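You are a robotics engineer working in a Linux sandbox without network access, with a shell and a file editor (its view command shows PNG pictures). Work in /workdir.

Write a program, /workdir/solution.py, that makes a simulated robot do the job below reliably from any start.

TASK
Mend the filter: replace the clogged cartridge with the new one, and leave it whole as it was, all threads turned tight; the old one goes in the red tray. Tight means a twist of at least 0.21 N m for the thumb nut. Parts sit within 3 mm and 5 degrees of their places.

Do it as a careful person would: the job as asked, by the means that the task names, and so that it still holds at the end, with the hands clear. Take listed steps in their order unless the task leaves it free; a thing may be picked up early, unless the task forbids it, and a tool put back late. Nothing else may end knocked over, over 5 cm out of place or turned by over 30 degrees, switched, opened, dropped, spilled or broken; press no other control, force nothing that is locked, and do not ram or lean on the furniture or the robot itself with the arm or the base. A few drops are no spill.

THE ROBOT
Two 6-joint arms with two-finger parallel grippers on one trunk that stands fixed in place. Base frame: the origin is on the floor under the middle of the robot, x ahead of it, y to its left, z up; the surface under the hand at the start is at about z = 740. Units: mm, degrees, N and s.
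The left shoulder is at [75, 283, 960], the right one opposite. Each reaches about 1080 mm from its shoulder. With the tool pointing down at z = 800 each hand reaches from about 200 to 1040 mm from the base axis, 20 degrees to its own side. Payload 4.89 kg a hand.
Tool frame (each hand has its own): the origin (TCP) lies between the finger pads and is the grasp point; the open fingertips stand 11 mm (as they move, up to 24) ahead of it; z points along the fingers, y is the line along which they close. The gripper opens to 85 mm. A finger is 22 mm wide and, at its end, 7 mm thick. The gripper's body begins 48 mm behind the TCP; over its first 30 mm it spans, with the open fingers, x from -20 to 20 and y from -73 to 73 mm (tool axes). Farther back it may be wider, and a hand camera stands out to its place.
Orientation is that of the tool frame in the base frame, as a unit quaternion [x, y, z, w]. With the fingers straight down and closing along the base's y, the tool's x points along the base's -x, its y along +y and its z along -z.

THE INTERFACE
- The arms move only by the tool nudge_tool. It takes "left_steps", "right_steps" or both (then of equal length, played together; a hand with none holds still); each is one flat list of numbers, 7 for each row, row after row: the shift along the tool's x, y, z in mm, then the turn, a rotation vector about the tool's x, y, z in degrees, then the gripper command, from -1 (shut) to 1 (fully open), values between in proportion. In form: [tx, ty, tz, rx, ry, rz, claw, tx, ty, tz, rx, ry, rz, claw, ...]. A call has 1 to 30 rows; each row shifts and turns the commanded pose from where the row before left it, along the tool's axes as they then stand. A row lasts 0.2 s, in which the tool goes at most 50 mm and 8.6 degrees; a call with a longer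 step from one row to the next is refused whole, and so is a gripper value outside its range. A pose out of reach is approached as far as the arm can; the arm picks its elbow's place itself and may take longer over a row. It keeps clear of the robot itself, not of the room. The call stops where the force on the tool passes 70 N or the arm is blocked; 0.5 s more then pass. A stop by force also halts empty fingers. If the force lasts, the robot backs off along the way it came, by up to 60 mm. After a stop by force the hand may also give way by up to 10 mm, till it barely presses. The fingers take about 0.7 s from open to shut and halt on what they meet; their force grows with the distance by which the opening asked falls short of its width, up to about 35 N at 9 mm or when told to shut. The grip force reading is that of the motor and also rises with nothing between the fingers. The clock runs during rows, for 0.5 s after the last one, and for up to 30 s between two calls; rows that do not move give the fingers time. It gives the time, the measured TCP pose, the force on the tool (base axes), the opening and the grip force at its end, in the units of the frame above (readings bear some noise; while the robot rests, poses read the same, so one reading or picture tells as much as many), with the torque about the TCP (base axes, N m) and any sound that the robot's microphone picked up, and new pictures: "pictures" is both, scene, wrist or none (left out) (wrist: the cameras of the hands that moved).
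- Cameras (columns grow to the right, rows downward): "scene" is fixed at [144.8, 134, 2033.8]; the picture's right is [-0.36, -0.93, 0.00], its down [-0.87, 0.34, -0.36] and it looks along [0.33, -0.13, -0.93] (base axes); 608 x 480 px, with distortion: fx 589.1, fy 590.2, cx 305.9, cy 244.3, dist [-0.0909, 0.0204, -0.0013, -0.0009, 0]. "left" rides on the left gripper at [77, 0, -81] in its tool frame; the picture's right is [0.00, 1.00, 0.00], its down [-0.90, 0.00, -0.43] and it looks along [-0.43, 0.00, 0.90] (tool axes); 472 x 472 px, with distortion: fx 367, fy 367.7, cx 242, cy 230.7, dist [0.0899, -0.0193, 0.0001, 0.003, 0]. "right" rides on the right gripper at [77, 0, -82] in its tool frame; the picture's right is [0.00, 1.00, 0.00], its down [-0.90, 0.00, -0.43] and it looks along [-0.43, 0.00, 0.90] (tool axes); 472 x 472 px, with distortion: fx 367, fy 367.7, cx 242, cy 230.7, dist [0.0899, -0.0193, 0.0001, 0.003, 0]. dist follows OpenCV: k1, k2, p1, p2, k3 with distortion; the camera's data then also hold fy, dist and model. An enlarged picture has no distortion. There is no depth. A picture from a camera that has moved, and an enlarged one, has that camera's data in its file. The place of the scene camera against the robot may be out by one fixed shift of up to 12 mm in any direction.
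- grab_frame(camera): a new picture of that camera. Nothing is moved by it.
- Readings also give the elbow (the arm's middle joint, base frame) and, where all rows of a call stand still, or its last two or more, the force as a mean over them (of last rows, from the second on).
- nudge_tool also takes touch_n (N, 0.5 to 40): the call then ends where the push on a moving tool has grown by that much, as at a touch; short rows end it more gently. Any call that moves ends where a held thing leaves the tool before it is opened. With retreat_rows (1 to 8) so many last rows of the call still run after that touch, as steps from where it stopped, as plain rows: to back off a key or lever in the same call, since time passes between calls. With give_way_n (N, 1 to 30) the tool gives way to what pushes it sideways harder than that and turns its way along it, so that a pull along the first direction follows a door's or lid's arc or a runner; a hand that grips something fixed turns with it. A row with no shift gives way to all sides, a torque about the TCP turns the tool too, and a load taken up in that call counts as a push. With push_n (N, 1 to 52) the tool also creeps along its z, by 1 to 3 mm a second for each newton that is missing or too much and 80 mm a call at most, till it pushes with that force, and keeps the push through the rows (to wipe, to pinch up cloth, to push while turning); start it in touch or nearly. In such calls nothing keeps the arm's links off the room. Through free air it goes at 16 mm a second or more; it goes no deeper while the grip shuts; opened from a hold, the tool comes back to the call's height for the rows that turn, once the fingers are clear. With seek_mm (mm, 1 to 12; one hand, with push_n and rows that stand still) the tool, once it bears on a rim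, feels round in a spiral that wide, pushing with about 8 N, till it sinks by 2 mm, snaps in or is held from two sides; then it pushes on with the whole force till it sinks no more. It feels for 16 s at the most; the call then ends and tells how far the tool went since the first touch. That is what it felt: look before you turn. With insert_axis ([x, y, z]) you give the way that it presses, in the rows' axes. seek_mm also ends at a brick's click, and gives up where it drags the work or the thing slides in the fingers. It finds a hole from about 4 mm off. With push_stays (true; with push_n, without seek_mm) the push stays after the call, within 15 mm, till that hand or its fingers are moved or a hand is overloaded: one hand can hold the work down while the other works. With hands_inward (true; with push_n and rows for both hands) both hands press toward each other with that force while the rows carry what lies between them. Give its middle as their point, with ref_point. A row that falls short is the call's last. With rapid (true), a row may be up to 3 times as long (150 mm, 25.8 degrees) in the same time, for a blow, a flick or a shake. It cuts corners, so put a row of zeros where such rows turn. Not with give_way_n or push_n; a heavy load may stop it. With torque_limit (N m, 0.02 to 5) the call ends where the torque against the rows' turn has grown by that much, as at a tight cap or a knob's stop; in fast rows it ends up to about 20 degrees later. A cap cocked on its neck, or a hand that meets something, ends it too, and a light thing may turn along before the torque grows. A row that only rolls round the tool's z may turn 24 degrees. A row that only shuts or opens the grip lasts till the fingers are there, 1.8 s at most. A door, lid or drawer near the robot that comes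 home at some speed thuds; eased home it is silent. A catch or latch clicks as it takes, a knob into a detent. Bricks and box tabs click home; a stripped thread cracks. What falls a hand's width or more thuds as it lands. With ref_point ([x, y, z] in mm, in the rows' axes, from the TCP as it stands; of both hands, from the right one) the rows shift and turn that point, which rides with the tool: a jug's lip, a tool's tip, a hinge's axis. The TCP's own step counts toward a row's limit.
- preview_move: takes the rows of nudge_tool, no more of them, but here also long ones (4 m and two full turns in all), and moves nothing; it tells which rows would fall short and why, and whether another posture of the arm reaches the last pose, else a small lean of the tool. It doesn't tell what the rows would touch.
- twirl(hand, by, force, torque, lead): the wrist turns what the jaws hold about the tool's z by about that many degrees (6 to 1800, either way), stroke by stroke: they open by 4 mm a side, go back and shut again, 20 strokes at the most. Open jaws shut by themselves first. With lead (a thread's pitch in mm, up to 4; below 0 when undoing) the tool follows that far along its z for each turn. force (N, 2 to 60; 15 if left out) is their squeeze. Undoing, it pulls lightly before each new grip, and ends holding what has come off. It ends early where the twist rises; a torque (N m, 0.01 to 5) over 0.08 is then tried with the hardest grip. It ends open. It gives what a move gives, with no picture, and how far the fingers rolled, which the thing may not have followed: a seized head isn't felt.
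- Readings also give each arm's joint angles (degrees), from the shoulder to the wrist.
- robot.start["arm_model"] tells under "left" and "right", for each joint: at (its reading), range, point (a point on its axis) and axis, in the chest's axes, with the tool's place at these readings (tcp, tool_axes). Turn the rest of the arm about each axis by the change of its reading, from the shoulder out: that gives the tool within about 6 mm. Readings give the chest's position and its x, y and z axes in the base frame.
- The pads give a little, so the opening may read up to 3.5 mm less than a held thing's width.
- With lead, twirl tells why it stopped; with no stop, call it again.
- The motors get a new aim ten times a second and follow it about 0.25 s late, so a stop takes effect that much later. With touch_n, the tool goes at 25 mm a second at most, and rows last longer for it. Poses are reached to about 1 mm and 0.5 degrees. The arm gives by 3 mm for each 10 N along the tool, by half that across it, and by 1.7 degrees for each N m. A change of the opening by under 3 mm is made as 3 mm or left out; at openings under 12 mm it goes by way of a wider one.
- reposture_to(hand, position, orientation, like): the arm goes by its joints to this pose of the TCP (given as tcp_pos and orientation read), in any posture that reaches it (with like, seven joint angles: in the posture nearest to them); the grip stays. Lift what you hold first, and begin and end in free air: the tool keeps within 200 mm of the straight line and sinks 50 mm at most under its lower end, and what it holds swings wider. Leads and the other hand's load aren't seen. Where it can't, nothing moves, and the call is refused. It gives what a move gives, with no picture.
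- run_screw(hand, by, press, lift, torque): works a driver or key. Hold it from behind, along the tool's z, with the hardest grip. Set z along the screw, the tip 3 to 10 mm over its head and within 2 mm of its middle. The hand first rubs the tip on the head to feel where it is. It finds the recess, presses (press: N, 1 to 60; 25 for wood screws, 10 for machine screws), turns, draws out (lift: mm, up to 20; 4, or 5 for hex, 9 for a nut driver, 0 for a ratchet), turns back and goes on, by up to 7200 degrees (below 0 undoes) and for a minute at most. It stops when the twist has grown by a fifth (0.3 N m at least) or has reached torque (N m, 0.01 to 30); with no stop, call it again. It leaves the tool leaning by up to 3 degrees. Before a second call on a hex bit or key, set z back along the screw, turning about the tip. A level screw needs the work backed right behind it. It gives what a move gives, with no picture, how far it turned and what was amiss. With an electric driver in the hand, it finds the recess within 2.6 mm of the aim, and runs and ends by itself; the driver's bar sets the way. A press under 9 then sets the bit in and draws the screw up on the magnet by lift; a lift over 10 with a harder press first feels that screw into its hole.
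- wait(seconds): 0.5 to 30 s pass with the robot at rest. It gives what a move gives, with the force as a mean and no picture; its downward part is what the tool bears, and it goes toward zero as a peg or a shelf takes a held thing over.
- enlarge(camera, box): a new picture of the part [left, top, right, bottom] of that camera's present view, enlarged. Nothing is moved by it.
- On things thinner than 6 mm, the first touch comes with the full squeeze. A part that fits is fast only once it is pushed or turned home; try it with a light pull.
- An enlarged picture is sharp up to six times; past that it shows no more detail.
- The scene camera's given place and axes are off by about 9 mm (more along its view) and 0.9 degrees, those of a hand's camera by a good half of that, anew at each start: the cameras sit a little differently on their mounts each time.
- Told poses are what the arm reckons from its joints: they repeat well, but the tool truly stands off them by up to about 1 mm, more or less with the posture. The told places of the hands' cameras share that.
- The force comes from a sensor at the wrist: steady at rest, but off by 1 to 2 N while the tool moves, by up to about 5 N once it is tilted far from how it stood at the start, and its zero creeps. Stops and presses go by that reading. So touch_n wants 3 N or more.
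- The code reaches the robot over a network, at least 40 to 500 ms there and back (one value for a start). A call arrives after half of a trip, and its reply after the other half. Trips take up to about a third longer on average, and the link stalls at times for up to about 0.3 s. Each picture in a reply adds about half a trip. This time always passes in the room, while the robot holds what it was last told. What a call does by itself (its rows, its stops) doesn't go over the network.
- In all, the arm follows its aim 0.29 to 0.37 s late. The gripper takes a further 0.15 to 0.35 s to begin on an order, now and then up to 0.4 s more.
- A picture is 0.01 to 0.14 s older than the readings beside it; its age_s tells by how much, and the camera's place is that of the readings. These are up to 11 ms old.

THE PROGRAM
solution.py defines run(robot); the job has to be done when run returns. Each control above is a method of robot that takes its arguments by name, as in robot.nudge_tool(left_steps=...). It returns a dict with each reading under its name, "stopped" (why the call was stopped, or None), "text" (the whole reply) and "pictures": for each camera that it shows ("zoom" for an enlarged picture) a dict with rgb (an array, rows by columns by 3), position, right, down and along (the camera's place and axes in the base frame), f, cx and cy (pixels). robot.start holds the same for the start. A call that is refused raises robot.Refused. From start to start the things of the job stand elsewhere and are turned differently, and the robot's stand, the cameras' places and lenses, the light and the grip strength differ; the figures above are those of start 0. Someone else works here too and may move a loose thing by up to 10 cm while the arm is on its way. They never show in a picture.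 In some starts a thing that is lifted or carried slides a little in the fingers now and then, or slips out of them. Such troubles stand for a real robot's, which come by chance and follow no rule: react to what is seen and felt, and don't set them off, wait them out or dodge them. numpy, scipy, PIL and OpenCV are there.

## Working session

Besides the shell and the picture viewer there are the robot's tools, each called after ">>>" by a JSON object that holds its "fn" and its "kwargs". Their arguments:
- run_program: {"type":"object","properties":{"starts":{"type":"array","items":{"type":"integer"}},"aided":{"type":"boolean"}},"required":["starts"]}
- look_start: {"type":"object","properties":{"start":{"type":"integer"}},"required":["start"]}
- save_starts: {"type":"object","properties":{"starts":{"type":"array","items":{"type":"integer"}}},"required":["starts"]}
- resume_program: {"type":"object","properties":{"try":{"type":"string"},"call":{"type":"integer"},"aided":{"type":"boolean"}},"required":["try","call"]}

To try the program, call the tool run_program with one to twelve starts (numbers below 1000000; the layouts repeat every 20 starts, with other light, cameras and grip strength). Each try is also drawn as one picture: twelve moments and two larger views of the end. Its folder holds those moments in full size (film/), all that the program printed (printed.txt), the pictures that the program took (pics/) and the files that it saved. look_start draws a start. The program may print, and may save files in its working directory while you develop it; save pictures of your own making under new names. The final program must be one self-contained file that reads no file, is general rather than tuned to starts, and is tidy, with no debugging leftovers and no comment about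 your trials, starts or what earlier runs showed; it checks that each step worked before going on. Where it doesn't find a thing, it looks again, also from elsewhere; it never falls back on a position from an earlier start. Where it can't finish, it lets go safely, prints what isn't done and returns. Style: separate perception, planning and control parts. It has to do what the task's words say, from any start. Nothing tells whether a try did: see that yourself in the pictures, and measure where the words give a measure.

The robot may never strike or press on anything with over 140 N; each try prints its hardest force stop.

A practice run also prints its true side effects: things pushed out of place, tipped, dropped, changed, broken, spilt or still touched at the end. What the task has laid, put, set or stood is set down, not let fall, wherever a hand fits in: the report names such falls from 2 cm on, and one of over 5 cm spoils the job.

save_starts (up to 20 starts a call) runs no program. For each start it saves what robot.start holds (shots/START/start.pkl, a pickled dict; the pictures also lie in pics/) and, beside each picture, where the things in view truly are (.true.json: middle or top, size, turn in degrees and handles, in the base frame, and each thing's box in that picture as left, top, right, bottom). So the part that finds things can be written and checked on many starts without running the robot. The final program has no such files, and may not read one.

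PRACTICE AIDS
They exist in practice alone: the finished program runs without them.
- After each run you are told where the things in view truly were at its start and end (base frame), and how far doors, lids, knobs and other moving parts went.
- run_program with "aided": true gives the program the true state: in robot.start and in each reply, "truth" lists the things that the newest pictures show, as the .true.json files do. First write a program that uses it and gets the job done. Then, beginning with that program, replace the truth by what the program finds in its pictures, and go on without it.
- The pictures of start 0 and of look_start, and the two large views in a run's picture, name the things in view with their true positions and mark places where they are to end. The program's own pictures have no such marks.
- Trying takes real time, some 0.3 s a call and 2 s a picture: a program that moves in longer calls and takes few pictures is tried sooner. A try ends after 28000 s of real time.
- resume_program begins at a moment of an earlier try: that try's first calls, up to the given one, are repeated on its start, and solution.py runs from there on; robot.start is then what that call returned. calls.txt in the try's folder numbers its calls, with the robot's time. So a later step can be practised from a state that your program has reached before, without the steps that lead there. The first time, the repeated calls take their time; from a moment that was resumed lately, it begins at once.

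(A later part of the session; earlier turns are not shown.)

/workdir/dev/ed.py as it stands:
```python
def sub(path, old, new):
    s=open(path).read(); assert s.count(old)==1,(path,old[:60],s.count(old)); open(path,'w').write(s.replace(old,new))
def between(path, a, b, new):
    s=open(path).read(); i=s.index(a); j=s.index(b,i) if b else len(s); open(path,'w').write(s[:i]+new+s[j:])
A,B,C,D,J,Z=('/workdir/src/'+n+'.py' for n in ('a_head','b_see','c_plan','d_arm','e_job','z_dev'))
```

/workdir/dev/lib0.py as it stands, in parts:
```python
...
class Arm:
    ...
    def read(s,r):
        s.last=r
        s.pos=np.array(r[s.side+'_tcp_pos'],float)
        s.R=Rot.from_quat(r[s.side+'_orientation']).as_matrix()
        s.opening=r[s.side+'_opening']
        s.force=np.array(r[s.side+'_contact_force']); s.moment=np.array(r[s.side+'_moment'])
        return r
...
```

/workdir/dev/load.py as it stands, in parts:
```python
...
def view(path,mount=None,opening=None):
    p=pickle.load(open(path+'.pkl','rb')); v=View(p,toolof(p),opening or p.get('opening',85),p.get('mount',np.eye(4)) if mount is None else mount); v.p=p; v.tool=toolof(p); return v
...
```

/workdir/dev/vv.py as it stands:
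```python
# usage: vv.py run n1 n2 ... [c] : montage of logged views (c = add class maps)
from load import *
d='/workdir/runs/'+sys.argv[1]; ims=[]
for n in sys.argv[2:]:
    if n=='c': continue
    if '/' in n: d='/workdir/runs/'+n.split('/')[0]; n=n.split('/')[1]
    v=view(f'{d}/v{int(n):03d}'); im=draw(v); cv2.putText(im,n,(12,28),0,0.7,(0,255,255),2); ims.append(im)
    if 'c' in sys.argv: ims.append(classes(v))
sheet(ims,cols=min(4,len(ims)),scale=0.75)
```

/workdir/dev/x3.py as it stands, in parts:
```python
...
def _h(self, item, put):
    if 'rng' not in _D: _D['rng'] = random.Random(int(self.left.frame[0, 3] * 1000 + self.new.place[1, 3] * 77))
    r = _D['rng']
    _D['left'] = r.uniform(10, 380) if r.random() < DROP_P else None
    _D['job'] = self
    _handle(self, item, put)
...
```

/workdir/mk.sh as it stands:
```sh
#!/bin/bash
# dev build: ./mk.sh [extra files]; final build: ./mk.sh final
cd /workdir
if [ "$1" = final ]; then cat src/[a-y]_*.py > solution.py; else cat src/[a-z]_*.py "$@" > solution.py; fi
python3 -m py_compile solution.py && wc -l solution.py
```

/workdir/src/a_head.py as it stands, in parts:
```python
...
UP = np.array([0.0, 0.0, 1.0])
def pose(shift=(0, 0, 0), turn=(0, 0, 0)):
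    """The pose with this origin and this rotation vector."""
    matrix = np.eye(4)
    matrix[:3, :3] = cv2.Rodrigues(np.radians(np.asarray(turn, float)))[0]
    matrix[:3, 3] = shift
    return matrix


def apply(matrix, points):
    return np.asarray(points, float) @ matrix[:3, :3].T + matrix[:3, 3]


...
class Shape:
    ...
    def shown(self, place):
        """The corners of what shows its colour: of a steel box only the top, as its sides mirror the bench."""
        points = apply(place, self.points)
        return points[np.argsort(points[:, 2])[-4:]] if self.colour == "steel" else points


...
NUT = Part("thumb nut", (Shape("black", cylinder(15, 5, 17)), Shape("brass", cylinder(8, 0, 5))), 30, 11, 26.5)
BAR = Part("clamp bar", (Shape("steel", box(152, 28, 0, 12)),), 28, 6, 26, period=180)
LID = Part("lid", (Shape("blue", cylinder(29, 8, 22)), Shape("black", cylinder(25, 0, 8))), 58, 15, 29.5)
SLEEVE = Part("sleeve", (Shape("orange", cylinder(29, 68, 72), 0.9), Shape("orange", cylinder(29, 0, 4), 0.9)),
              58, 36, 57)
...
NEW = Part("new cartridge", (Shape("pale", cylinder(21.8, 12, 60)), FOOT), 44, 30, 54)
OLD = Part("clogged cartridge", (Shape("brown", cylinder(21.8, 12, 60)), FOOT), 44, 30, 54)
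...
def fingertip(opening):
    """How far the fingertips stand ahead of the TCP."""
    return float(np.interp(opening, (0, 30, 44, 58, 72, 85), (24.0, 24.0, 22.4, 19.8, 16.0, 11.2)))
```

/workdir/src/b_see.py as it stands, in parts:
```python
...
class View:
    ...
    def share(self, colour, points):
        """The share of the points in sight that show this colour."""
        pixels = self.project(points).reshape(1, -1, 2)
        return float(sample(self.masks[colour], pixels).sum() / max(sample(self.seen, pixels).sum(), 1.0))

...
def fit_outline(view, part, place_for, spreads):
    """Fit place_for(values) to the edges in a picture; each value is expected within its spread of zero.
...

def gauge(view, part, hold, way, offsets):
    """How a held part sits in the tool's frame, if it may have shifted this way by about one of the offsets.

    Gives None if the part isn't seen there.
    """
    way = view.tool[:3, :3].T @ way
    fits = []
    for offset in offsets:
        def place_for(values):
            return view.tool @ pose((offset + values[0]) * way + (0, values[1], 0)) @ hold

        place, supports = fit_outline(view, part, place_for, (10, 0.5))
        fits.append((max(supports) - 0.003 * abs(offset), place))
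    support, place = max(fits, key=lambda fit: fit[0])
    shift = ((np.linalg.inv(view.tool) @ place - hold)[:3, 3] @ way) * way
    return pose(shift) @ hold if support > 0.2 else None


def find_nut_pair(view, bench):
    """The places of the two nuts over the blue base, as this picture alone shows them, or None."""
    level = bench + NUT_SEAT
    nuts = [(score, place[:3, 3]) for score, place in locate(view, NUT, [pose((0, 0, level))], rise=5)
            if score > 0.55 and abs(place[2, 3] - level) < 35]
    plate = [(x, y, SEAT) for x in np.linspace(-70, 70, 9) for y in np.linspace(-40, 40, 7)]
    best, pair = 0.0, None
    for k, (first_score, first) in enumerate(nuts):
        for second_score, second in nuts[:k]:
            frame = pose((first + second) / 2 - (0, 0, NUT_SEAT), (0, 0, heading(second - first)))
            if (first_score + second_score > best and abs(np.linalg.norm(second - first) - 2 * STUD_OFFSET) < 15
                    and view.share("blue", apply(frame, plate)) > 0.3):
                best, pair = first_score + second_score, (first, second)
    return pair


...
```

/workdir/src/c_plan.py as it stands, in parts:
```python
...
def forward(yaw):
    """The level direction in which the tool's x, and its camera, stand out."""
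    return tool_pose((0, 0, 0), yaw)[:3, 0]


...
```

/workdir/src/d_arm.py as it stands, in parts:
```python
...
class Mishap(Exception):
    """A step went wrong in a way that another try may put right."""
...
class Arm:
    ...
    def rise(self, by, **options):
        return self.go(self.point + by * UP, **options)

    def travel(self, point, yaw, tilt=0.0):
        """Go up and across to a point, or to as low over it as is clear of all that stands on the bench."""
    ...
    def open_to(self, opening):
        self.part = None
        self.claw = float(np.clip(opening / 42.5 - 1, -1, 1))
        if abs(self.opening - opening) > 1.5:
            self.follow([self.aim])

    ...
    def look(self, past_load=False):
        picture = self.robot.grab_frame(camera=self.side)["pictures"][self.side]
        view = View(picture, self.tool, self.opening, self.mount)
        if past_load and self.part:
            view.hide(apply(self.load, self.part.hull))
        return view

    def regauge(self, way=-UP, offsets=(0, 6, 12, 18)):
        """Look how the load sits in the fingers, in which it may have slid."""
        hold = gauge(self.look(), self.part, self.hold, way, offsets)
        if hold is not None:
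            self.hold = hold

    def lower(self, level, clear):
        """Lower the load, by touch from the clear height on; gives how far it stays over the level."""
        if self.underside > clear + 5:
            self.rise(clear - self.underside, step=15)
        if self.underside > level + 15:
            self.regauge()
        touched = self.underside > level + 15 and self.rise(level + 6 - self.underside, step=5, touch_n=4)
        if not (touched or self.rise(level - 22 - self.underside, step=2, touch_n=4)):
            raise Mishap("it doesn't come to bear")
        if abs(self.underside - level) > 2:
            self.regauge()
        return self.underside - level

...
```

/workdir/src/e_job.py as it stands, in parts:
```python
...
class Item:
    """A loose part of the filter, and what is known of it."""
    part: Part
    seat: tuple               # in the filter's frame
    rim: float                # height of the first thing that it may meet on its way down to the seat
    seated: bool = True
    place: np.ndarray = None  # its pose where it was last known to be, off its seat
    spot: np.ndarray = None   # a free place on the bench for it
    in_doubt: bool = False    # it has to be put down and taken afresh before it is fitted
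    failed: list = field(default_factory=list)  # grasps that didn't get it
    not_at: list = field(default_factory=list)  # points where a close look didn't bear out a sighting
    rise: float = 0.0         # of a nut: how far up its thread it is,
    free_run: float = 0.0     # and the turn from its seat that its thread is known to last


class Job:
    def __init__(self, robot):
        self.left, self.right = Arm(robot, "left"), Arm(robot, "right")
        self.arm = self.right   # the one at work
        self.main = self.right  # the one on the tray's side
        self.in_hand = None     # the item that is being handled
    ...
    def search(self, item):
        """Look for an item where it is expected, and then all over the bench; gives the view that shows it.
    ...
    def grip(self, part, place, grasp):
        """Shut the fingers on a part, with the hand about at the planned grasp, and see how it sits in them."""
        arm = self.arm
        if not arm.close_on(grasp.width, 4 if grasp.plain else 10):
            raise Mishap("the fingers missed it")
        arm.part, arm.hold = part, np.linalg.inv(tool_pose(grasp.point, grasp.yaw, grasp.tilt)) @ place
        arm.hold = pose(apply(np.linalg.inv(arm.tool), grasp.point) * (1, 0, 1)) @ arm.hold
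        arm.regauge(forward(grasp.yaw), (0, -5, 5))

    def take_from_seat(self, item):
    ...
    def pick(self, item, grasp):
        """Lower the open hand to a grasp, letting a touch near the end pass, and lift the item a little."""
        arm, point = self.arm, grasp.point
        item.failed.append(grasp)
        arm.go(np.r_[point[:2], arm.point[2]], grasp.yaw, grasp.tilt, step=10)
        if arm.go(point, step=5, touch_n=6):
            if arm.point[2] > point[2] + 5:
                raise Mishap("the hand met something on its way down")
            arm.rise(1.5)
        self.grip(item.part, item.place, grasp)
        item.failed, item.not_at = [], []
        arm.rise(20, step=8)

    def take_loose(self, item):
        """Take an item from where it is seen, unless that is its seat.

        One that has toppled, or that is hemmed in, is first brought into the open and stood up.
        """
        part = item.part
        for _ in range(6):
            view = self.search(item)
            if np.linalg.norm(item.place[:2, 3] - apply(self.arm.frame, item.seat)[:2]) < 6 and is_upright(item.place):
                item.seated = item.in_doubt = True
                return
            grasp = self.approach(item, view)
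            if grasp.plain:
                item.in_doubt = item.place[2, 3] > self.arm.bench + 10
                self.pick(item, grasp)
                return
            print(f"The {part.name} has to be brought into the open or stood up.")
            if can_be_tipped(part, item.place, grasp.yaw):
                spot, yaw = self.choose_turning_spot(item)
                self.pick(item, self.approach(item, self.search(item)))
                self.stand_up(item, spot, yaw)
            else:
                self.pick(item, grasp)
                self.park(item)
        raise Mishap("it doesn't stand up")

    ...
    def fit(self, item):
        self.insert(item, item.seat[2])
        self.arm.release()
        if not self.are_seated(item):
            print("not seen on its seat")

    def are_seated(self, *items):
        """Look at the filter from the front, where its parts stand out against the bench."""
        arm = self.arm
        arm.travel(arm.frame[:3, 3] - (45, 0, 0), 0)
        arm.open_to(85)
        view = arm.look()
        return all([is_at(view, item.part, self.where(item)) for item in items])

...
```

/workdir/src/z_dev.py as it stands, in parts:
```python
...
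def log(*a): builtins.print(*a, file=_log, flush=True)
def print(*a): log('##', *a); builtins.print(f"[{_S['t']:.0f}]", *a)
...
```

```bash
cd /workdir; PYTHONPATH=dev python3 - <<'EOF'
from ed import *
between(B,'def gauge(','def find_nut_pair(','''def shows_end(view, place):
    """Whether the end of the bar that is nearer to the camera is where this place has it."""
    top = BAR.shapes[0].shown(place)
    middle = top.mean(0)
    end = np.linspace(*top[np.argsort(np.linalg.norm(top - view.camera[:3, 3], axis=1))[:2]], 9)
    inside, beyond = (view.share("steel", middle + (end - middle) * scale) for scale in (0.95, 1.05))
    return inside - beyond > 0.4


def gauge(view, part, hold, way, offsets):
    """How a held part sits in the tool's frame, if it may have shifted this way by about one of the offsets.

    Gives None if the part isn't seen there.
    """
    way = view.tool[:3, :3].T @ way
    best, result = 0.2, None
    for offset in offsets:
        def place_for(values):
            return view.tool @ pose((offset + values[0]) * way + (0, values[1], 0)) @ hold

        place, supports = fit_outline(view, part, place_for, (10, 0.5))
        shift = (np.linalg.inv(view.tool) @ place - hold)[:3, 3] @ way
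        support = max(supports) - 0.003 * abs(offset)
        if support > best and abs(shift - offset) < 10 and (part is not BAR or shows_end(view, place)):
            best, result = support, pose(shift * way) @ hold
    return result


''')
sub(D,'''        """Look how the load sits in the fingers, in which it may have slid."""
        hold = gauge(self.look(), self.part, self.hold, way, offsets)
        if hold is not None:
            self.hold = hold
''','''        """Look how the load sits in the fingers, in which it may have slid; gives how far it has shifted."""
        before, hold = self.hold, gauge(self.look(), self.part, self.hold, way, offsets)
        if hold is None:
            return math.inf
        self.hold = hold
        return np.linalg.norm((hold - before)[:3, 3])
''')
sub(D,'''        if not (touched or self.rise(level - 22 - self.underside, step=2, touch_n=4)):
''','''        tips = apply(self.tool, (0, 0, fingertip(self.width)))[2]
        if not (touched or self.rise(min(level - 22 - self.underside, level - 5 - tips), step=2, touch_n=4)):
''')
sub(J,'''        """Shut the fingers on a part, with the hand about at the planned grasp, and see how it sits in them."""''',
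'''        """Shut the fingers on a part, with the hand about at the planned grasp; tells whether it is seen to sit so."""''')
sub(J,'''        arm.regauge(forward(grasp.yaw), (0, -5, 5))
''','''        return arm.regauge(forward(grasp.yaw), (0, -6, 6, -12, 12)) < 6
''')
sub(J,'''        self.grip(item.part, item.place, grasp)
        item.failed, item.not_at = [], []
''','''        if not self.grip(item.part, item.place, grasp) and grasp.plain and item.heeds_alarm():
            arm.open_to(grasp.opening)
            raise Mishap("it doesn't sit in the fingers as it should")
        item.failed, item.not_at = [], []
''')
sub(J,'''    free_run: float = 0.0     # and the turn from its seat that its thread is known to last
''','''    free_run: float = 0.0     # and the turn from its seat that its thread is known to last
    alarms: int = 0           # how often a picture has gone against what the hand felt

    def heeds_alarm(self):
        """A picture that goes against the feel of the hand is believed, but not time after time."""
        self.alarms += 1
        return self.alarms <= 2
''')
sub(J,'''        if not self.are_seated(item):
            print("not seen on its seat")
''','''        if not self.are_seated(item) and item.heeds_alarm():
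            raise Mishap("it isn't seen on its seat")
''')
sub(J,'arm.travel(arm.frame[:3, 3] - (45, 0, 0), 0)','arm.travel(arm.frame[:3, 3] - (10, 0, 0), 0)')
EOF
cd dev; cat > t6.py <<'EOF'
# replay logged gauges of the bar (and all grips) with the present code
from load import *
import re,collections
P={p.name:p for p in (NUT,BAR,LID,SLEEVE,NEW,OLD)}; c=collections.Counter()
for f in sorted(glob.glob('/workdir/runs/017_*/log.txt')):
    L=open(f).read().split('\n')
    for i,l in enumerate(L):
        m=re.search(r'= gauge (.*) was \[(.*?)\] now (.*)',l)
        if not m: continue
        part=P[m.group(1)]; was=np.array(m.group(2).split(),float); v=view(f[:-7]+L[i-1].split()[1])
        grip=not any('>> ' in x and 'take' not in x for x in L[max(k for k in range(i) if L[k].startswith('>>')):i])
        if not grip and part is not BAR: continue
        hold=pose(was)@pose(turn=(0,180,0))
        way=v.tool[:3,0] if grip else -UP
        r=gauge(v,part,hold,way,(0,-6,6,-12,12) if grip else (0,6,12,18))
        d=None if r is None else np.linalg.norm(r[:3,3]-was); c[part.name,grip,d is None,d is not None and d>4]+=1
        if d is None or d>4: print(f[14:-8],L[i-1].split()[1],part.name,grip,was,None if r is None else r[:3,3],m.group(3))
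print(c)
EOF
python3 t6.py
```

```text
017_start34 v021 clamp bar True [ 0.67  0.   26.6 ] None [ 0.61  0.   26.6 ]
017_start34 v022 clamp bar False [ 0.61  0.   26.6 ] [ 0.62 -0.01 33.67] [ 0.62 -0.01 33.66]
017_start34 v027 sleeve True [-0.32  0.   57.8 ] None None
017_start36 v027 sleeve True [ 0.37 -0.   58.1 ] None None
017_start36 v053 clamp bar True [ 0.2  0.  27.5] None [ 0.79 -0.   27.5 ]
017_start36 v054 clamp bar False [ 0.79 -0.   27.5 ] None [ 0.79  0.   29.  ]
017_start36 v055 clamp bar False [ 0.79  0.   29.  ] None [ 0.79  0.   29.07]
017_start36 v056 clamp bar False [ 0.79  0.   29.07] None [ 0.79 -0.   27.8 ]
017_start36 v057 clamp bar False [ 0.79 -0.   27.8 ] None [ 12.47   0.01 101.49]
017_start36 v058 clamp bar False [ 12.47   0.01 101.49] None None
017_start36 v059 clamp bar False [ 12.47   0.01 101.49] None [ 12.51   0.01 101.67]
017_start36 v060 clamp bar False [ 12.51   0.01 101.67] None [ 12.48   0.01 101.53]
017_start36 v061 clamp bar False [ 12.48   0.01 101.53] None [ 12.43   0.01 101.25]
017_start36 v062 clamp bar False [ 12.43   0.01 101.25] None [ 12.39   0.01 100.98]
017_start36 v063 clamp bar False [ 12.39   0.01 100.98] None [ 12.4    0.01 101.06]
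017_start36 v064 clamp bar False [ 12.4    0.01 101.06] None [ 12.39   0.01 101.01]
017_start36 v065 clamp bar False [ 12.39   0.01 101.01] None [ 12.38   0.01 100.96]
017_start36 v066 clamp bar False [ 12.38   0.01 100.96] None [ 12.42   0.01 101.16]
017_start36 v067 clamp bar False [ 12.42   0.01 101.16] None [ 12.36   0.01 100.81]
017_start36 v068 clamp bar False [ 12.36   0.01 100.81] None [ 12.36   0.01 100.83]
017_start36 v069 clamp bar False [ 12.36   0.01 100.83] None [ 12.37   0.01 100.86]
017_start38 v032 sleeve True [-0.29 -0.   57.8 ] None None
017_start40 v021 clamp bar True [-1.17  0.   26.31] None [-0.25  0.   26.3 ]
017_start40 v056 clamp bar False [-1.92 -0.   26.38] None [-1.92 -0.   26.21]
Counter({('clamp bar', False, False, np.False_): 29, ('lid', True, False, np.False_): 20, ('clamp bar', True, False, np.False_): 18, ('thumb nut', True, False, np.False_): 18, ('sleeve', True, False, np.False_): 17, ('clamp bar', False, True, False): 17, ('clogged cartridge', True, False, np.False_): 10, ('new cartridge', True, False, np.False_): 10, ('clamp bar', True, True, False): 3, ('sleeve', True, True, False): 3, ('clamp bar', False, False, np.True_): 1})
```

```bash
cd /workdir; PYTHONPATH=dev python3 - <<'EOF'
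from ed import *
sub(B,'''    best, result = 0.2, None
    for offset in offsets:''','''    lengthwise = part is BAR and abs(way @ hold[:3, 0]) > 0.5
    best, result = 0.2, None
    for offset in offsets:''')
sub(B,'(part is not BAR or shows_end(view, place))','(not lengthwise or shows_end(view, place))')
EOF
cd dev; python3 t6.py | grep -v "start36 v0[56][0-9] clamp bar False" | cut -c1-150; cd ..; ./mk.sh dev/x3.py; tail -22 solution.py | head -12
```

```text
017_start34 v021 clamp bar True [ 0.67  0.   26.6 ] None [ 0.61  0.   26.6 ]
017_start34 v022 clamp bar False [ 0.61  0.   26.6 ] [ 0.62 -0.01 33.67] [ 0.62 -0.01 33.66]
017_start34 v027 sleeve True [-0.32  0.   57.8 ] None None
017_start36 v027 sleeve True [ 0.37 -0.   58.1 ] None None
017_start36 v053 clamp bar True [ 0.2  0.  27.5] None [ 0.79 -0.   27.5 ]
017_start38 v032 sleeve True [-0.29 -0.   57.8 ] None None
017_start40 v021 clamp bar True [-1.17  0.   26.31] None [-0.25  0.   26.3 ]
Counter({('clamp bar', False, False, np.False_): 44, ('lid', True, False, np.False_): 20, ('clamp bar', True, False, np.False_): 18, ('thumb nut', Tru
1569 solution.py
                s._read(s.robot.nudge_tool(**{f"{s.side}_steps": rows.ravel().tolist()}))
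                s.robot.wait(seconds=2); s.robot.grab_frame(camera='scene')
                T = [t for t in _S['last'].get('truth', []) if t['name'] == _NAMES.get(part.name, part.name) and 'centre' in t]
                rel = lambda p: np.round(np.array(p) - s.frame[:3, 3]).astype(int).tolist()
                log('DROP', part.name, 'from', rel(s.load[:3, 3]), '->', [(rel(t['centre']), t['tilt']) for t in T])
                s.part, s.aim = None, s.tool.copy()
                raise Mishap("DROPPED")
    return _nudge0(s, poses, **options)
Arm._nudge = _nd
def print(*a):
    log('##', *a)
    if 'Stopped' in str(a[0]) or 'mended' in str(a[0]) or 'Error' in str(a[0]): builtins.print(f"[{_S['t']:.0f}]", str(a[0])[-900:] if 'Error' in str(a[0]) else str(a[0])[:130])
```

```bash
cd /workdir; sed -i "s/if r.random() < DROP_P else None/if r.random() < (DROP_P if put != self.park else DROP_P \/ 5) else None/" dev/x3.py; cat > dev/x5.py <<'EOF'

DROP_P = 0.75
EOF
./mk.sh dev/x3.py dev/x5.py; grep -n "DROP_P" solution.py
```

```text
1571 solution.py
1529:DROP_P = globals().get('DROP_P', 0.6)
1534:    _D['left'] = r.uniform(10, 380) if r.random() < (DROP_P if put != self.park else DROP_P / 5) else None
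1571:DROP_P = 0.75
```

>>> {"fn": "run_program", "kwargs": {"starts": [42,43,44,45,46,47,48,49,50,51], "aided": true}}

```text
start 42: the program ran to its end; ended at 1897 s after 1070 calls; force stops 0; side effects: none; picture: runs/018_start42/film.png
truly, at the start (base frame, mm): new cartridge middle [639.0, 251.0, 770.0], turned 65.0 degrees; clear sleeve middle [533.0, 100.0, 798.0], turned -90.0 degrees; filter lid middle [533.0, 100.0, 837.0], turned -90.0 degrees; clamp bar middle [533.0, 100.0, 854.0], turned -90.0 degrees; thumb nut middle [533.0, 160.0, 869.0], turned -90.0 degrees; thumb nut middle [533.0, 40.0, 869.0], turned -90.0 degrees; clogged cartridge middle [533.0, 100.0, 792.0], turned -90.0 degrees; red tray top [588.0, -200.0, 744.0], turned 180.0 degrees; red tray middle [588.0, -200.0, 757.0], turned -90.0 degrees
truly, at the end (base frame, mm): new cartridge middle [533.0, 100.0, 792.0], turned 66.0 degrees; clear sleeve middle [533.0, 100.0, 798.0], turned -79.0 degrees; filter lid middle [533.0, 100.0, 837.0], turned -92.0 degrees; clamp bar middle [533.0, 100.0, 854.0], turned -90.0 degrees; thumb nut middle [533.0, 160.0, 869.0], turned 121.0 degrees; thumb nut middle [533.0, 40.0, 869.0], turned -151.0 degrees; clogged cartridge middle [589.0, -200.0, 774.0], turned 179.0 degrees; red tray top [588.0, -201.0, 744.0], turned -180.0 degrees; plastic plant pot middle [728.0, -500.0, 800.0], turned -90.0 degrees; red tray middle [588.0, -201.0, 757.0], turned -90.0 degrees
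[1893] The filter is mended.
time 1896.7 calls 1070

start 43: the program ran to its end; ended at 1397 s after 856 calls; force stops 0; side effects: rf new was dropped, not set down; rf old was dropped, not set down; rf lid was dropped, not set down; rf bar was dropped, not set down; picture: runs/018_start43/film.png
truly, at the start (base frame, mm): new cartridge middle [533.0, 378.0, 770.0], turned 86.0 degrees; clear sleeve middle [583.0, 0.0, 798.0], turned -90.0 degrees; filter lid middle [583.0, 0.0, 837.0], turned -90.0 degrees; clamp bar middle [583.0, 0.0, 854.0], turned -90.0 degrees; thumb nut middle [583.0, 60.0, 869.0], turned -90.0 degrees; thumb nut middle [583.0, -60.0, 869.0], turned -90.0 degrees; clogged cartridge middle [583.0, 0.0, 792.0], turned -90.0 degrees; red tray top [638.0, -300.0, 744.0], turned 180.0 degrees; red tray middle [638.0, -300.0, 757.0], turned -90.0 degrees
truly, at the end (base frame, mm): new cartridge middle [584.0, 0.0, 792.0], turned 146.0 degrees; clear sleeve middle [584.0, 1.0, 798.0], turned -89.0 degrees; filter lid middle [584.0, 1.0, 837.0], turned -11.0 degrees; clamp bar middle [583.0, 1.0, 854.0], turned -90.0 degrees; thumb nut middle [583.0, 60.0, 869.0], turned -17.0 degrees; thumb nut middle [583.0, -60.0, 869.0], turned -56.0 degrees; clogged cartridge middle [640.0, -300.0, 774.0], turned 8.0 degrees; red tray top [638.0, -300.0, 744.0], turned 180.0 degrees; red tray middle [638.0, -300.0, 757.0], turned -90.0 degrees
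[1394] The filter is mended.
time 1396.9 calls 856

start 44: the program ran to its end; ended at 882 s after 502 calls; force stops 0; side effects: rf new on the floor; picture: runs/018_start44/film.png
truly, at the start (base frame, mm): new cartridge middle [670.0, 314.0, 770.0], turned 57.0 degrees; clear sleeve middle [583.0, 50.0, 798.0], turned -90.0 degrees; filter lid middle [583.0, 50.0, 837.0], turned -90.0 degrees; clamp bar middle [583.0, 50.0, 854.0], turned -90.0 degrees; thumb nut middle [583.0, 110.0, 869.0], turned -90.0 degrees; thumb nut middle [583.0, -10.0, 869.0], turned -90.0 degrees; clogged cartridge middle [583.0, 50.0, 792.0], turned -90.0 degrees; red tray top [638.0, -250.0, 744.0], turned 180.0 degrees; red tray middle [638.0, -250.0, 757.0], turned -90.0 degrees; leaflet middle [836.0, 189.0, 873.0], turned -89.0 degrees
truly, at the end (base frame, mm): clear sleeve middle [623.0, -119.0, 776.0], turned -90.0 degrees; clamp bar middle [455.0, -200.0, 746.0], turned -90.0 degrees; clogged cartridge middle [637.0, -251.0, 774.0], turned 179.0 degrees; red tray top [638.0, -250.0, 744.0], turned 180.0 degrees; red tray middle [638.0, -250.0, 757.0], turned -90.0 degrees
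[877] Stopped: the new cartridge couldn't be handled. Not done: fit the new cartridge; fit the sleeve; fit the lid; fit the bar; screw t
time 882.1 calls 502

start 45: the program ran to its end; ended at 904 s after 560 calls; force stops 0; side effects: none; picture: runs/018_start45/film.png
truly, at the start (base frame, mm): new cartridge middle [380.0, 93.0, 770.0], turned 57.0 degrees; clear sleeve middle [483.0, -50.0, 798.0], turned -90.0 degrees; filter lid middle [483.0, -50.0, 837.0], turned -90.0 degrees; clamp bar middle [483.0, -50.0, 854.0], turned -90.0 degrees; thumb nut middle [483.0, 10.0, 869.0], turned -90.0 degrees; thumb nut middle [483.0, -110.0, 869.0], turned -90.0 degrees; clogged cartridge middle [483.0, -50.0, 792.0], turned -90.0 degrees; red tray top [538.0, -350.0, 744.0], turned -180.0 degrees; red tray middle [538.0, -350.0, 757.0], turned -90.0 degrees; leaflet middle [887.0, -120.0, 873.0], turned -83.0 degrees
truly, at the end (base frame, mm): new cartridge middle [483.0, -50.0, 792.0], turned 57.0 degrees; clear sleeve middle [190.0, 20.0, 776.0], turned -89.0 degrees; filter lid middle [384.0, -340.0, 751.0], turned -90.0 degrees; clamp bar middle [353.0, -180.0, 746.0], turned -90.0 degrees; thumb nut middle [525.0, -219.0, 748.0], turned -46.0 degrees; thumb nut middle [432.0, -231.0, 748.0], turned -43.0 degrees; clogged cartridge middle [539.0, -352.0, 774.0], turned 105.0 degrees; red tray top [538.0, -350.0, 744.0], turned -180.0 degrees; red tray middle [538.0, -350.0, 757.0], turned -90.0 degrees; plastic plant pot middle [678.0, -650.0, 800.0], turned -90.0 degrees
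[899] Stopped: the sleeve couldn't be handled. Not done: fit the sleeve; fit the lid; fit the bar; screw the first nut on; screw the sec
time 904.4 calls 560

start 46: the program ran to its end; ended at 2143 s after 1191 calls; force stops 0; side effects: none; picture: runs/018_start46/film.png
truly, at the start (base frame, mm): new cartridge middle [655.0, 319.0, 770.0], turned 29.0 degrees; clear sleeve middle [633.0, 100.0, 798.0], turned -90.0 degrees; filter lid middle [633.0, 100.0, 837.0], turned -90.0 degrees; clamp bar middle [633.0, 100.0, 854.0], turned -90.0 degrees; thumb nut middle [633.0, 160.0, 869.0], turned -90.0 degrees; thumb nut middle [633.0, 40.0, 869.0], turned -90.0 degrees; clogged cartridge middle [633.0, 100.0, 792.0], turned -90.0 degrees; red tray top [688.0, -200.0, 744.0], turned 180.0 degrees; red tray middle [688.0, -200.0, 757.0], turned -90.0 degrees
truly, at the end (base frame, mm): new cartridge middle [633.0, 100.0, 792.0], turned 29.0 degrees; clear sleeve middle [633.0, 100.0, 798.0], turned -90.0 degrees; filter lid middle [633.0, 100.0, 837.0], turned -75.0 degrees; clamp bar middle [633.0, 99.0, 854.0], turned 90.0 degrees; thumb nut middle [633.0, 160.0, 869.0], turned -111.0 degrees; thumb nut middle [633.0, 40.0, 869.0], turned -28.0 degrees; clogged cartridge middle [687.0, -201.0, 774.0], turned -146.0 degrees; red tray top [688.0, -201.0, 744.0], turned 180.0 degrees
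[2139] The filter is mended.
time 2142.8 calls 1191

start 47: the program ran to its end; ended at 2050 s after 1035 calls; force stops 0; side effects: none; picture: runs/018_start47/film.png
truly, at the start (base frame, mm): new cartridge middle [421.0, 134.0, 770.0], turned 43.0 degrees; clear sleeve middle [483.0, -50.0, 798.0], turned -90.0 degrees; filter lid middle [483.0, -50.0, 837.0], turned -90.0 degrees; clamp bar middle [483.0, -50.0, 854.0], turned -90.0 degrees; thumb nut middle [483.0, 10.0, 869.0], turned -90.0 degrees; thumb nut middle [483.0, -110.0, 869.0], turned -90.0 degrees; clogged cartridge middle [483.0, -50.0, 792.0], turned -90.0 degrees; red tray top [538.0, -350.0, 744.0], turned 180.0 degrees; red tray middle [538.0, -350.0, 757.0], turned -90.0 degrees
truly, at the end (base frame, mm): new cartridge middle [483.0, -50.0, 792.0], turned 41.0 degrees; clear sleeve middle [483.0, -50.0, 798.0], turned 11.0 degrees; filter lid middle [483.0, -50.0, 837.0], turned -90.0 degrees; clamp bar middle [484.0, -50.0, 854.0], turned -90.0 degrees; thumb nut middle [781.0, -112.0, 754.0], turned -99.0 degrees; thumb nut middle [483.0, -110.0, 869.0], turned -36.0 degrees; clogged cartridge middle [537.0, -351.0, 774.0], turned -178.0 degrees; red tray top [538.0, -350.0, 744.0], turned 180.0 degrees; red tray middle [538.0, -350.0, 757.0], turned -90.0 degrees; plastic plant pot middle [678.0, -650.0, 800.0], turned -90.0 degrees
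[2045] Stopped: the thumb nut couldn't be handled. Not done: screw the second nut on; tighten the second nut; tighten the first nut; try 
time 2050.2 calls 1035

start 48: the program ran to its end; ended at 1006 s after 550 calls; force stops 0; side effects: rf sleeve on the floor; picture: runs/018_start48/film.png
truly, at the start (base frame, mm): new cartridge middle [491.0, 420.0, 770.0], turned 82.0 degrees; clear sleeve middle [583.0, 50.0, 798.0], turned -90.0 degrees; filter lid middle [583.0, 50.0, 837.0], turned -90.0 degrees; clamp bar middle [583.0, 50.0, 854.0], turned -90.0 degrees; thumb nut middle [583.0, 110.0, 869.0], turned -90.0 degrees; thumb nut middle [583.0, -10.0, 869.0], turned -90.0 degrees; clogged cartridge middle [583.0, 50.0, 792.0], turned -90.0 degrees; red tray top [638.0, -250.0, 744.0], turned 180.0 degrees; red tray middle [638.0, -250.0, 757.0], turned -90.0 degrees
truly, at the end (base frame, mm): new cartridge middle [584.0, 50.0, 792.0], turned 77.0 degrees; filter lid middle [623.0, -110.0, 751.0], turned -90.0 degrees; clamp bar middle [454.0, -201.0, 746.0], turned -90.0 degrees; thumb nut middle [473.0, -69.0, 748.0], turned -45.0 degrees; thumb nut middle [544.0, -119.0, 748.0], turned -44.0 degrees; clogged cartridge middle [639.0, -250.0, 774.0], turned 168.0 degrees; red tray top [638.0, -250.0, 744.0], turned 180.0 degrees; red tray middle [638.0, -250.0, 757.0], turned -90.0 degrees
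[1000] Stopped: the sleeve couldn't be handled. Not done: fit the sleeve; fit the lid; fit the bar; screw the first nut on; screw the sec
time 1005.8 calls 550

start 49: the program ran to its end; ended at 1270 s after 760 calls; force stops 0; side effects: none; picture: runs/018_start49/film.png
truly, at the start (base frame, mm): new cartridge middle [509.0, 242.0, 770.0], turned 56.0 degrees; clear sleeve middle [583.0, 0.0, 798.0], turned -90.0 degrees; filter lid middle [583.0, 0.0, 837.0], turned -90.0 degrees; clamp bar middle [583.0, 0.0, 854.0], turned -90.0 degrees; thumb nut middle [583.0, 60.0, 869.0], turned -90.0 degrees; thumb nut middle [583.0, -60.0, 869.0], turned -90.0 degrees; clogged cartridge middle [583.0, 0.0, 792.0], turned -90.0 degrees; red tray top [638.0, -300.0, 744.0], turned 180.0 degrees; red tray middle [638.0, -300.0, 757.0], turned -90.0 degrees
truly, at the end (base frame, mm): new cartridge middle [583.0, -1.0, 792.0], turned -99.0 degrees; clear sleeve middle [583.0, 0.0, 798.0], turned -91.0 degrees; filter lid middle [584.0, 0.0, 837.0], turned -90.0 degrees; clamp bar middle [582.0, -1.0, 854.0], turned -90.0 degrees; thumb nut middle [583.0, 60.0, 869.0], turned -65.0 degrees; thumb nut middle [583.0, -60.0, 869.0], turned -3.0 degrees; clogged cartridge middle [635.0, -299.0, 774.0], turned -177.0 degrees; red tray top [638.0, -300.0, 744.0], turned 180.0 degrees; red tray middle [638.0, -300.0, 757.0], turned -90.0 degrees
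[1266] The filter is mended.
time 1269.9 calls 760

start 50: the program ran to its end; ended at 974 s after 581 calls; force stops 0; side effects: rf old was dropped, not set down; picture: runs/018_start50/film.png
truly, at the start (base frame, mm): new cartridge middle [568.0, 136.0, 770.0], turned 79.0 degrees; clear sleeve middle [533.0, -50.0, 798.0], turned -90.0 degrees; filter lid middle [533.0, -50.0, 837.0], turned -90.0 degrees; clamp bar middle [533.0, -50.0, 854.0], turned -90.0 degrees; thumb nut middle [533.0, 10.0, 869.0], turned -90.0 degrees; thumb nut middle [533.0, -110.0, 869.0], turned -90.0 degrees; clogged cartridge middle [533.0, -50.0, 792.0], turned -90.0 degrees; red tray top [588.0, -350.0, 744.0], turned 180.0 degrees; red tray middle [588.0, -350.0, 757.0], turned -90.0 degrees
truly, at the end (base frame, mm): new cartridge middle [568.0, 136.0, 770.0], turned 79.0 degrees; filter lid middle [424.0, -302.0, 751.0], turned -90.0 degrees; clamp bar middle [402.0, -140.0, 746.0], turned -90.0 degrees; thumb nut middle [489.0, -191.0, 748.0], turned -159.0 degrees; thumb nut middle [481.0, -222.0, 748.0], turned -25.0 degrees; clogged cartridge middle [1048.0, 353.0, 762.0], turned 54.0 degrees; red tray top [588.0, -361.0, 744.0], turned 177.0 degrees; red tray middle [588.0, -361.0, 757.0], turned -93.0 degrees
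[969] Stopped: the clogged cartridge couldn't be handled. Not done: put the clogged cartridge in the tray; fit the new cartridge; fit th
time 973.7 calls 581

start 51: the program ran to its end; ended at 1400 s after 672 calls; force stops 0; side effects: none; picture: runs/018_start51/film.png
truly, at the start (base frame, mm): new cartridge middle [738.0, 215.0, 770.0], turned 38.0 degrees; clear sleeve middle [583.0, 100.0, 798.0], turned -90.0 degrees; filter lid middle [583.0, 100.0, 837.0], turned -90.0 degrees; clamp bar middle [583.0, 100.0, 854.0], turned -90.0 degrees; thumb nut middle [583.0, 160.0, 869.0], turned -90.0 degrees; thumb nut middle [583.0, 40.0, 869.0], turned -90.0 degrees; clogged cartridge middle [583.0, 100.0, 792.0], turned -90.0 degrees; red tray top [638.0, -200.0, 744.0], turned 180.0 degrees; red tray middle [638.0, -200.0, 757.0], turned -90.0 degrees
truly, at the end (base frame, mm): new cartridge middle [584.0, 100.0, 792.0], turned 38.0 degrees; clear sleeve middle [584.0, 100.0, 798.0], turned -89.0 degrees; clamp bar middle [584.0, 100.0, 854.0], turned -90.0 degrees; thumb nut middle [583.0, 160.0, 869.0], turned -61.0 degrees; thumb nut middle [583.0, 40.0, 869.0], turned 153.0 degrees; clogged cartridge middle [638.0, -202.0, 774.0], turned 177.0 degrees; red tray top [638.0, -202.0, 744.0], turned -179.0 degrees; red tray middle [638.0, -202.0, 757.0], turned -89.0 degrees
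[1395] The filter is mended.
time 1399.5 calls 672
```

```bash
cd /workdir; for s in 42 43 44 45 46 47 48 49 50 51; do echo "=== $s"; grep -h "DROP \|## " runs/018_start$s/log.txt | grep -v "DROPPED\|HANDLED" | sed 's/## The //; s/has to be brought into the open or stood up/STAND/; s/DROP /\n  D /' | cut -c1-110 | tr '\n' '|' | sed 's/||/\n/g'; echo; done
```

```text
=== 42
|  D thumb nut from [-95, -97, 160] -> [([-70, -67, 8], 0), ([-40, -170, 8], 0)]
  D lid from [-129, -30, 80] -> [([-121, -34, 11], 0)]
  D sleeve from [12, -45, 158] -> [([24, -166, 29], 90)]|sleeve STAND.
  D lid from [-129, -29, 156] -> [([-123, -35, 11], 0)]
  D clamp bar from [-55, -130, 158] -> []|clamp bar STAND.|clamp bar: it stays -3 mm over its seat.
  D thumb nut from [-40, -171, 157] -> []|thumb nut STAND.|thumb nut STAND.|thumb nut STAND.
  D thumb nut from [-247, -37, 174] -> []|thumb nut: it isn't where it was seen.|thumb nut: it isn't where it was seen.|thumb nut STAND.|filter is mended.|
=== 43
|  D clogged cartridge from [32, -94, 158] -> [([107, -168, 22], 90)]|clogged cartridge STAND.|clogged cartridge STAND.
  D new cartridge from [-25, 188, 157] -> [([21, 278, 22], 90)]|new cartridge STAND.|new cartridge: it slipped out of the fingers.|new cartridge STAND.
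  D lid from [-66, -22, 156] -> [([-113, -31, 29], 90)]|lid STAND.
  D clamp bar from [-68, -172, 158] -> [([-103, -250, 6], 0)]|thumb nut: the fingers missed it.|filter is mended.|
=== 44
|  D clamp bar from [-109, -208, 157] -> [([-80, -157, 6], 0)]|clamp bar STAND.
  D new cartridge from [87, 264, 72] -> [([-218, 697, 22], 90)]|new cartridge: the new cartridge isn't seen anywhere.|new cartridge: the fingers missed it.|new cartridge: the new cartridge isn't seen anywhere.|## Stopped: the new cartridge couldn't be handled. Not done: fit the new cartridge; fit the sleeve; fit the li|
=== 45
|  D clogged cartridge from [49, -140, 158] -> [([-66, -136, 30], 180)]|clogged cartridge STAND.
  D sleeve from [1, 0, 157] -> [([-293, 71, 36], 0)]|sleeve: the sleeve isn't seen anywhere.|sleeve: the fingers missed it.|sleeve: the sleeve isn't seen anywhere.|## Stopped: the sleeve couldn't be handled. Not done: fit the sleeve; fit the lid; fit the bar; screw the firs|
=== 46
|  D thumb nut from [-50, -170, 106] -> [([1, 60, 129], 0), ([-99, -192, 8], 180)]|thumb nut STAND.
  D clogged cartridge from [57, -161, 158] -> [([-39, -186, 22], 90)]|clogged cartridge STAND.|clogged cartridge STAND.
  D sleeve from [-119, 23, 20] -> [([-119, 21, 36], 0)]
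  D lid from [-55, -156, 157] -> [([-70, -278, 11], 0)]|clamp bar STAND.|clamp bar STAND.|clamp bar STAND.|clamp bar STAND.|clamp bar STAND.|clamp bar STAND.|clamp bar: it doesn't stand up.|clamp bar STAND.|clamp bar STAND.|clamp bar STAND.|clamp bar STAND.|clamp bar STAND.|clamp bar STAND.|clamp bar: it doesn't stand up.|clamp bar STAND.|clamp bar STAND.
  D thumb nut from [29, -108, 156] -> [([62, -185, 8], 0), ([1, -60, 129], 0)]|filter is mended.|
=== 47
clamp bar: it slipped out of the fingers.
  D clogged cartridge from [1, -1, 108] -> [([1, 0, 52], 0)]
  D new cartridge from [-62, 184, 158] -> [([-62, 186, 30], 0)]
  D sleeve from [-24, 3, 158] -> [([-175, 13, 30], 90)]|sleeve STAND.
  D clamp bar from [-16, -17, 157] -> [([-66, -60, 14], 90)]|clamp bar STAND.|thumb nut: the fingers missed it.
  D thumb nut from [-64, -86, 157] -> [([41, -169, 8], 0), ([-93, -98, 8], 0)]
  D thumb nut from [11, -8, 157] -> [([299, -62, 14], 90), ([1, -60, 130], 0)]|thumb nut: it isn't where it was seen.|thumb nut: it isn't where it was seen.|thumb nut: it isn't where it was seen.|thumb nut: it isn't where it was seen.|thumb nut: the thumb nut isn't seen anywhere.|thumb nut: the fingers don't find it on its stud.|thumb nut: the thumb nut isn't seen anywhere.|## Stopped: the thumb nut couldn't be handled. Not done: screw the second nut on; tighten the second nut; tigh|
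=== 48
|  D clogged cartridge from [1, -1, 158] -> [([0, -1, 52], 0)]
  D new cartridge from [-91, 370, 107] -> [([-90, 379, 30], 0)]
  D sleeve from [-22, -4, 157] -> [([528, 615, -711], 90)]|sleeve: the sleeve isn't seen anywhere.|sleeve: the fingers missed it.|sleeve: the sleeve isn't seen anywhere.|## Stopped: the sleeve couldn't be handled. Not done: fit the sleeve; fit the lid; fit the bar; screw the firs|
=== 49
|  D clogged cartridge from [0, 0, 158] -> [([0, 0, 52], 0)]
  D new cartridge from [-56, 176, 157] -> [([45, 183, 30], 180)]|new cartridge STAND.
  D lid from [-130, -21, 124] -> [([-129, -18, 11], 0)]
  D clamp bar from [-131, -250, 140] -> [([-130, -250, 6], 0)]
  D thumb nut from [-40, -168, 158] -> []|thumb nut STAND.|filter is mended.|
=== 50
|  D clogged cartridge from [85, -254, 157] -> [([467, 336, 22], 90)]|clogged cartridge: it isn't where it was seen.|clogged cartridge: it isn't where it was seen.|clogged cartridge: it isn't where it was seen.|clogged cartridge: it isn't where it was seen.|clogged cartridge: it isn't where it was seen.|clogged cartridge: the arm doesn't get there.|clogged cartridge: the arm doesn't get there.|clogged cartridge: the arm doesn't get there.|clogged cartridge: the arm doesn't get there.|clogged cartridge: the arm doesn't get there.|clogged cartridge: the arm doesn't get there.|## Stopped: the clogged cartridge couldn't be handled. Not done: put the clogged cartridge in the tray; fit th|
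=== 51
|  D lid from [-100, -293, 122] -> [([-123, -289, 11], 0)]|clamp bar: it slipped out of the fingers.
  D thumb nut from [0, -61, 159] -> []|thumb nut STAND.
  D thumb nut from [20, -56, 159] -> [([34, -126, 8], 0), ([0, -59, 129], 0)]|filter is mended.|
```

```bash
cd /workdir; awk '/HANDLED lid/{n++} n>=2' runs/018_start46/log.txt | grep -v "^    #" | head -24 | cut -c1-200; echo; grep -B22 "it slipped" runs/018_start43/log.txt | cut -c1-180 | tail -14; echo; grep -B12 "stays -3" runs/018_start42/log.txt | cut -c1-180
```

```text
## HANDLED lid
>> take clamp bar
    VIEW v092 #585 clabar [503, -30, 746]; thunut [534, -92, 748]
  = sight 0.97 [500.8  -29.84 740.3 ] z-axis [0. 0. 1.] yaw 89.7
  = choose_grasp yaw -90 tilt 0 width 28 open 44 plain False
    VIEW v093 #589 clabar [503, -30, 746]; thunut [534, -92, 748]
  = sight 0.95 [502.03 -29.99 740.3 ] z-axis [0. 0. 1.] yaw 89.7
  = choose_grasp yaw -90 tilt 0 width 28 open 44 plain False
## The clamp bar has to be brought into the open or stood up.
    VIEW v094 #595 clabar [502, -30, 746]; thunut [534, -92, 748]
  = gauge clamp bar was [-40.39   0.    26.9 ] now [-40.49  -0.    26.9 ]
>> park clamp bar
    VIEW v095 #601 clabar [503, -30, 826]; thunut [534, -92, 748]
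  = gauge clamp bar was [-40.49  -0.    26.9 ] now [-40.49  -0.    26.77]
  = lower -0.0
    VIEW v096 #610 clabar [502, -30, 746]; thunut [538, -95, 748]
  = sight 1.00 [500.16 -29.9  740.3 ] z-axis [0. 0. 1.] yaw 90.4
  = choose_grasp yaw 90 tilt 0 width 28 open 44 plain False
    VIEW v097 #614 clabar [502, -30, 746]; thunut [538, -95, 748]
  = sight 0.95 [501.63 -29.68 740.3 ] z-axis [0. 0. 1.] yaw 90.5
  = choose_grasp yaw -90 tilt 0 width 28 open 44 plain False
## The clamp bar has to be brought into the open or stood up.
    VIEW v098 #623 clabar [502, -30, 746]; thunut [538, -95, 748]
  = gauge clamp bar was [-39.28   0.    24.2 ] now [-39.42   0.    24.2 ]

>> stand_up new cartridge
    #411 t660 l [606.2 278.4 931.2] yaw 31 tilt 0 w -32 d [-0.15 -0.62 -1.17] op 43.8 F [-0.1, 0.4, -1.5] Mz -0.04  
    #412 t663 l [494.  329.4 930.6] yaw -90 tilt 0 w 96 d [ 0.08 -0.66 -0.57] op 43.8 F [-0.1, 0.4, -1.1] Mz -0.05  
    #413 t666 l [494.7 328.3 802.9] yaw -90 tilt 0 w 95 d [-0.7  1.1  0. ] op 43.8 F [-0.5, 0.0, -0.8] Mz 0.0  
    VIEW v063 #414 newcar [495, 330, 792] tilt 90
  = gauge new cartridge was [30.79 -0.   10.9 ] now [30.78 -0.   11.52]
    #415 t668 l [494.4 328.4 778.7] yaw -90 tilt 0 w 95 d [-0.4   1.    0.75] op 43.8 F [-0.4, 0.3, -0.9] Mz 0.0  {'touch_n': 4}
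    #416 t669 l [494.7 328.5 773.1] yaw -90 tilt 0 w 96 d [0. 0. 0.] op 43.8 F [0.3, 0.3, -0.3] Mz 0.01  the force on the tool changed by as muc {'touch_n': 4}
  = lower -0.3
    #417 t671 l [494.7 328.5 773.1] yaw -90 tilt 0 w 96 d [0. 0. 0.] op 49.3 F [-0.1, 0.2, -0.1] Mz -0.01  
    #418 t673 l [494.6 312.8 770.5] yaw -90 tilt 60 w 52 d [0.14 0.13 0.15] op 49.3 F [0.7, 2.5, 2.6] Mz 0.07  {'touch_n': 12}
    #419 t675 l [494.6 312.8 770.6] yaw -90 tilt 60 w 52 d [0.14 0.13 0.05] op 43.8 F [1.4, 2.4, 2.8] Mz 0.17  
    #420 t676 l [494.7 312.8 800.4] yaw -90 tilt 60 w 52 d [0. 0. 0.] op 32.5 F [1.4, 1.9, 3.5] Mz 0.22  the held thing left the tool; the comma 
## The new cartridge: it slipped out of the fingers.

    #534 t897 r [ 423.7 -159.9  925.3] yaw 91 tilt 0 w -73 d [-0.12 -1.35 -0.86] op 28.1 F [0.3, 0.9, 0.0] Mz 0.0  
    #535 t900 r [532.3 100.5 925.4] yaw 91 tilt -0 w -54 d [ 0.72 -0.74 -0.96] op 28.1 F [-0.6, 0.2, 0.5] Mz -0.02  
    VIEW v082 #536 
  = gauge clamp bar was [ 1.84  0.   27.01] now [ 1.84  0.02 30.68]
    #537 t902 r [533.4 102.  910.9] yaw 91 tilt -0 w -54 d [-0.51 -0.45  0.04] op 28.1 F [-0.3, 0.5, 0.9] Mz 0.0  {'touch_n': 4}
    VIEW v083 #538 
  = gauge clamp bar was [ 1.84  0.02 30.68] now [ 1.84  0.02 30.91]
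    #539 t904 r [533.2 102.  885.6] yaw 91 tilt -0 w -54 d [-0.31 -0.45 -0.51] op 28.1 F [-0.4, 0.6, 1.1] Mz 0.03  {'touch_n': 4}
    #540 t906 r [533.4 101.9 875.3] yaw 91 tilt -0 w -54 d [0. 0. 0.] op 28.1 F [-0.3, 0.7, 2.1] Mz 0.01  the force on the tool changed by as muc {'touch_n': 4}
    VIEW v084 #541 
  = gauge clamp bar was [ 1.84  0.02 30.91] now [ 1.84  0.02 30.59]
  = lower -3.4
## The clamp bar: it stays -3 mm over its seat.
```

```bash
cd /workdir; tac runs/018_start47/log.txt | awk '{print} /^DROP thumb/{exit}' | tac | grep -v "^    #\|preview" | head -26 | cut -c1-150; grep -h "is_at" runs/018_*/log.txt | sed 's/  = is_at //' | python3 -c "
import sys,re,collections,numpy as np
D=collections.defaultdict(list)
for l in sys.stdin:
    m=re.match(r'(.*) score (.*) off \[(.*)\]',l); D[m.group(1)].append((float(m.group(2)),np.linalg.norm(np.array(m.group(3).split(),float))))
for k,v in D.items(): v=np.array(v); print(k,len(v),v[:,0].min(),np.median(v[:,0]),v[:,1].max().round(1))"
```

```text
DROP thumb nut from [11, -8, 157] -> [([299, -62, 14], 90), ([1, -60, 130], 0)]
## The thumb nut: DROPPED.
>> take thumb nut
    VIEW v102 #673 newcar [483, -50, 792]; clesle [483, -50, 798] tilt 180; fillid [483, -50, 837]; clabar [484, -50, 854]; thunut [483, -110, 869]
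  = sight 0.45 [538.62 -89.67 754.5 ] z-axis [0.6 0.8 0. ] yaw 52.8
    VIEW v103 #676 newcar [483, -50, 792]; clesle [483, -50, 798] tilt 180; fillid [483, -50, 837]; clabar [484, -50, 854]; thunut [483, -110, 869]
  = sight 0.49 [ 480.69 -157.44  754.5 ] z-axis [0.09 1.   0.  ] yaw 85.0
    VIEW v104 #679 newcar [483, -50, 792]; clesle [483, -50, 798] tilt 180; fillid [483, -50, 837]; clabar [484, -50, 854]; thunut [483, -110, 869]
  = sight 0.43 [533.85 -90.79 754.5 ] z-axis [1.   0.05 0.  ] yaw 2.8
    VIEW v105 #682 newcar [483, -50, 792]; clesle [483, -50, 798] tilt 180; fillid [483, -50, 837]; clabar [484, -50, 854]; thunut [483, -110, 869]
  = sight 0.43 [539.3 -89.9 756.5] z-axis [ 0. -0. -1.] yaw 180.0
    VIEW v106 #685 thunut [483, -110, 869]
  = sight 0.56 [552.74  40.78 739.5 ] z-axis [0. 0. 1.] yaw 0.0
    VIEW v107 #688 thunut [483, -110, 869]
  = sight 0.48 [541.1  -97.29 754.5 ] z-axis [-0.99  0.13  0.  ] yaw 172.6
    VIEW v108 #691 
  = sight 0.54 [490.77 -51.08 760.5 ] z-axis [0.91 0.4  0.  ] yaw 23.9
    VIEW v109 #694 
  = sight 0.76 [ 784.38 -108.61  754.5 ] z-axis [-1.    0.01  0.  ] yaw 179.4
  = choose_grasp yaw 89 tilt 0 width 17 open 33 plain False
    VIEW v110 #698 thunut [781, -112, 754] tilt 90
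  = sight 0.00 None
## The thumb nut: it isn't where it was seen.
>> take thumb nut
    VIEW v111 #701 thunut [781, -112, 754] tilt 90
  = sight 0.00 None
new cartridge 8 0.91 0.94 1.3
sleeve 6 0.74 0.76 1.1
lid 6 0.58 0.625 1.8
clamp bar 11 0.47 0.7 1.2
thumb nut 10 0.61 0.7 0.5
```

```bash
cd /workdir/dev; python3 vv.py 018_start47 109 110 c
```

```text
(no output)
```

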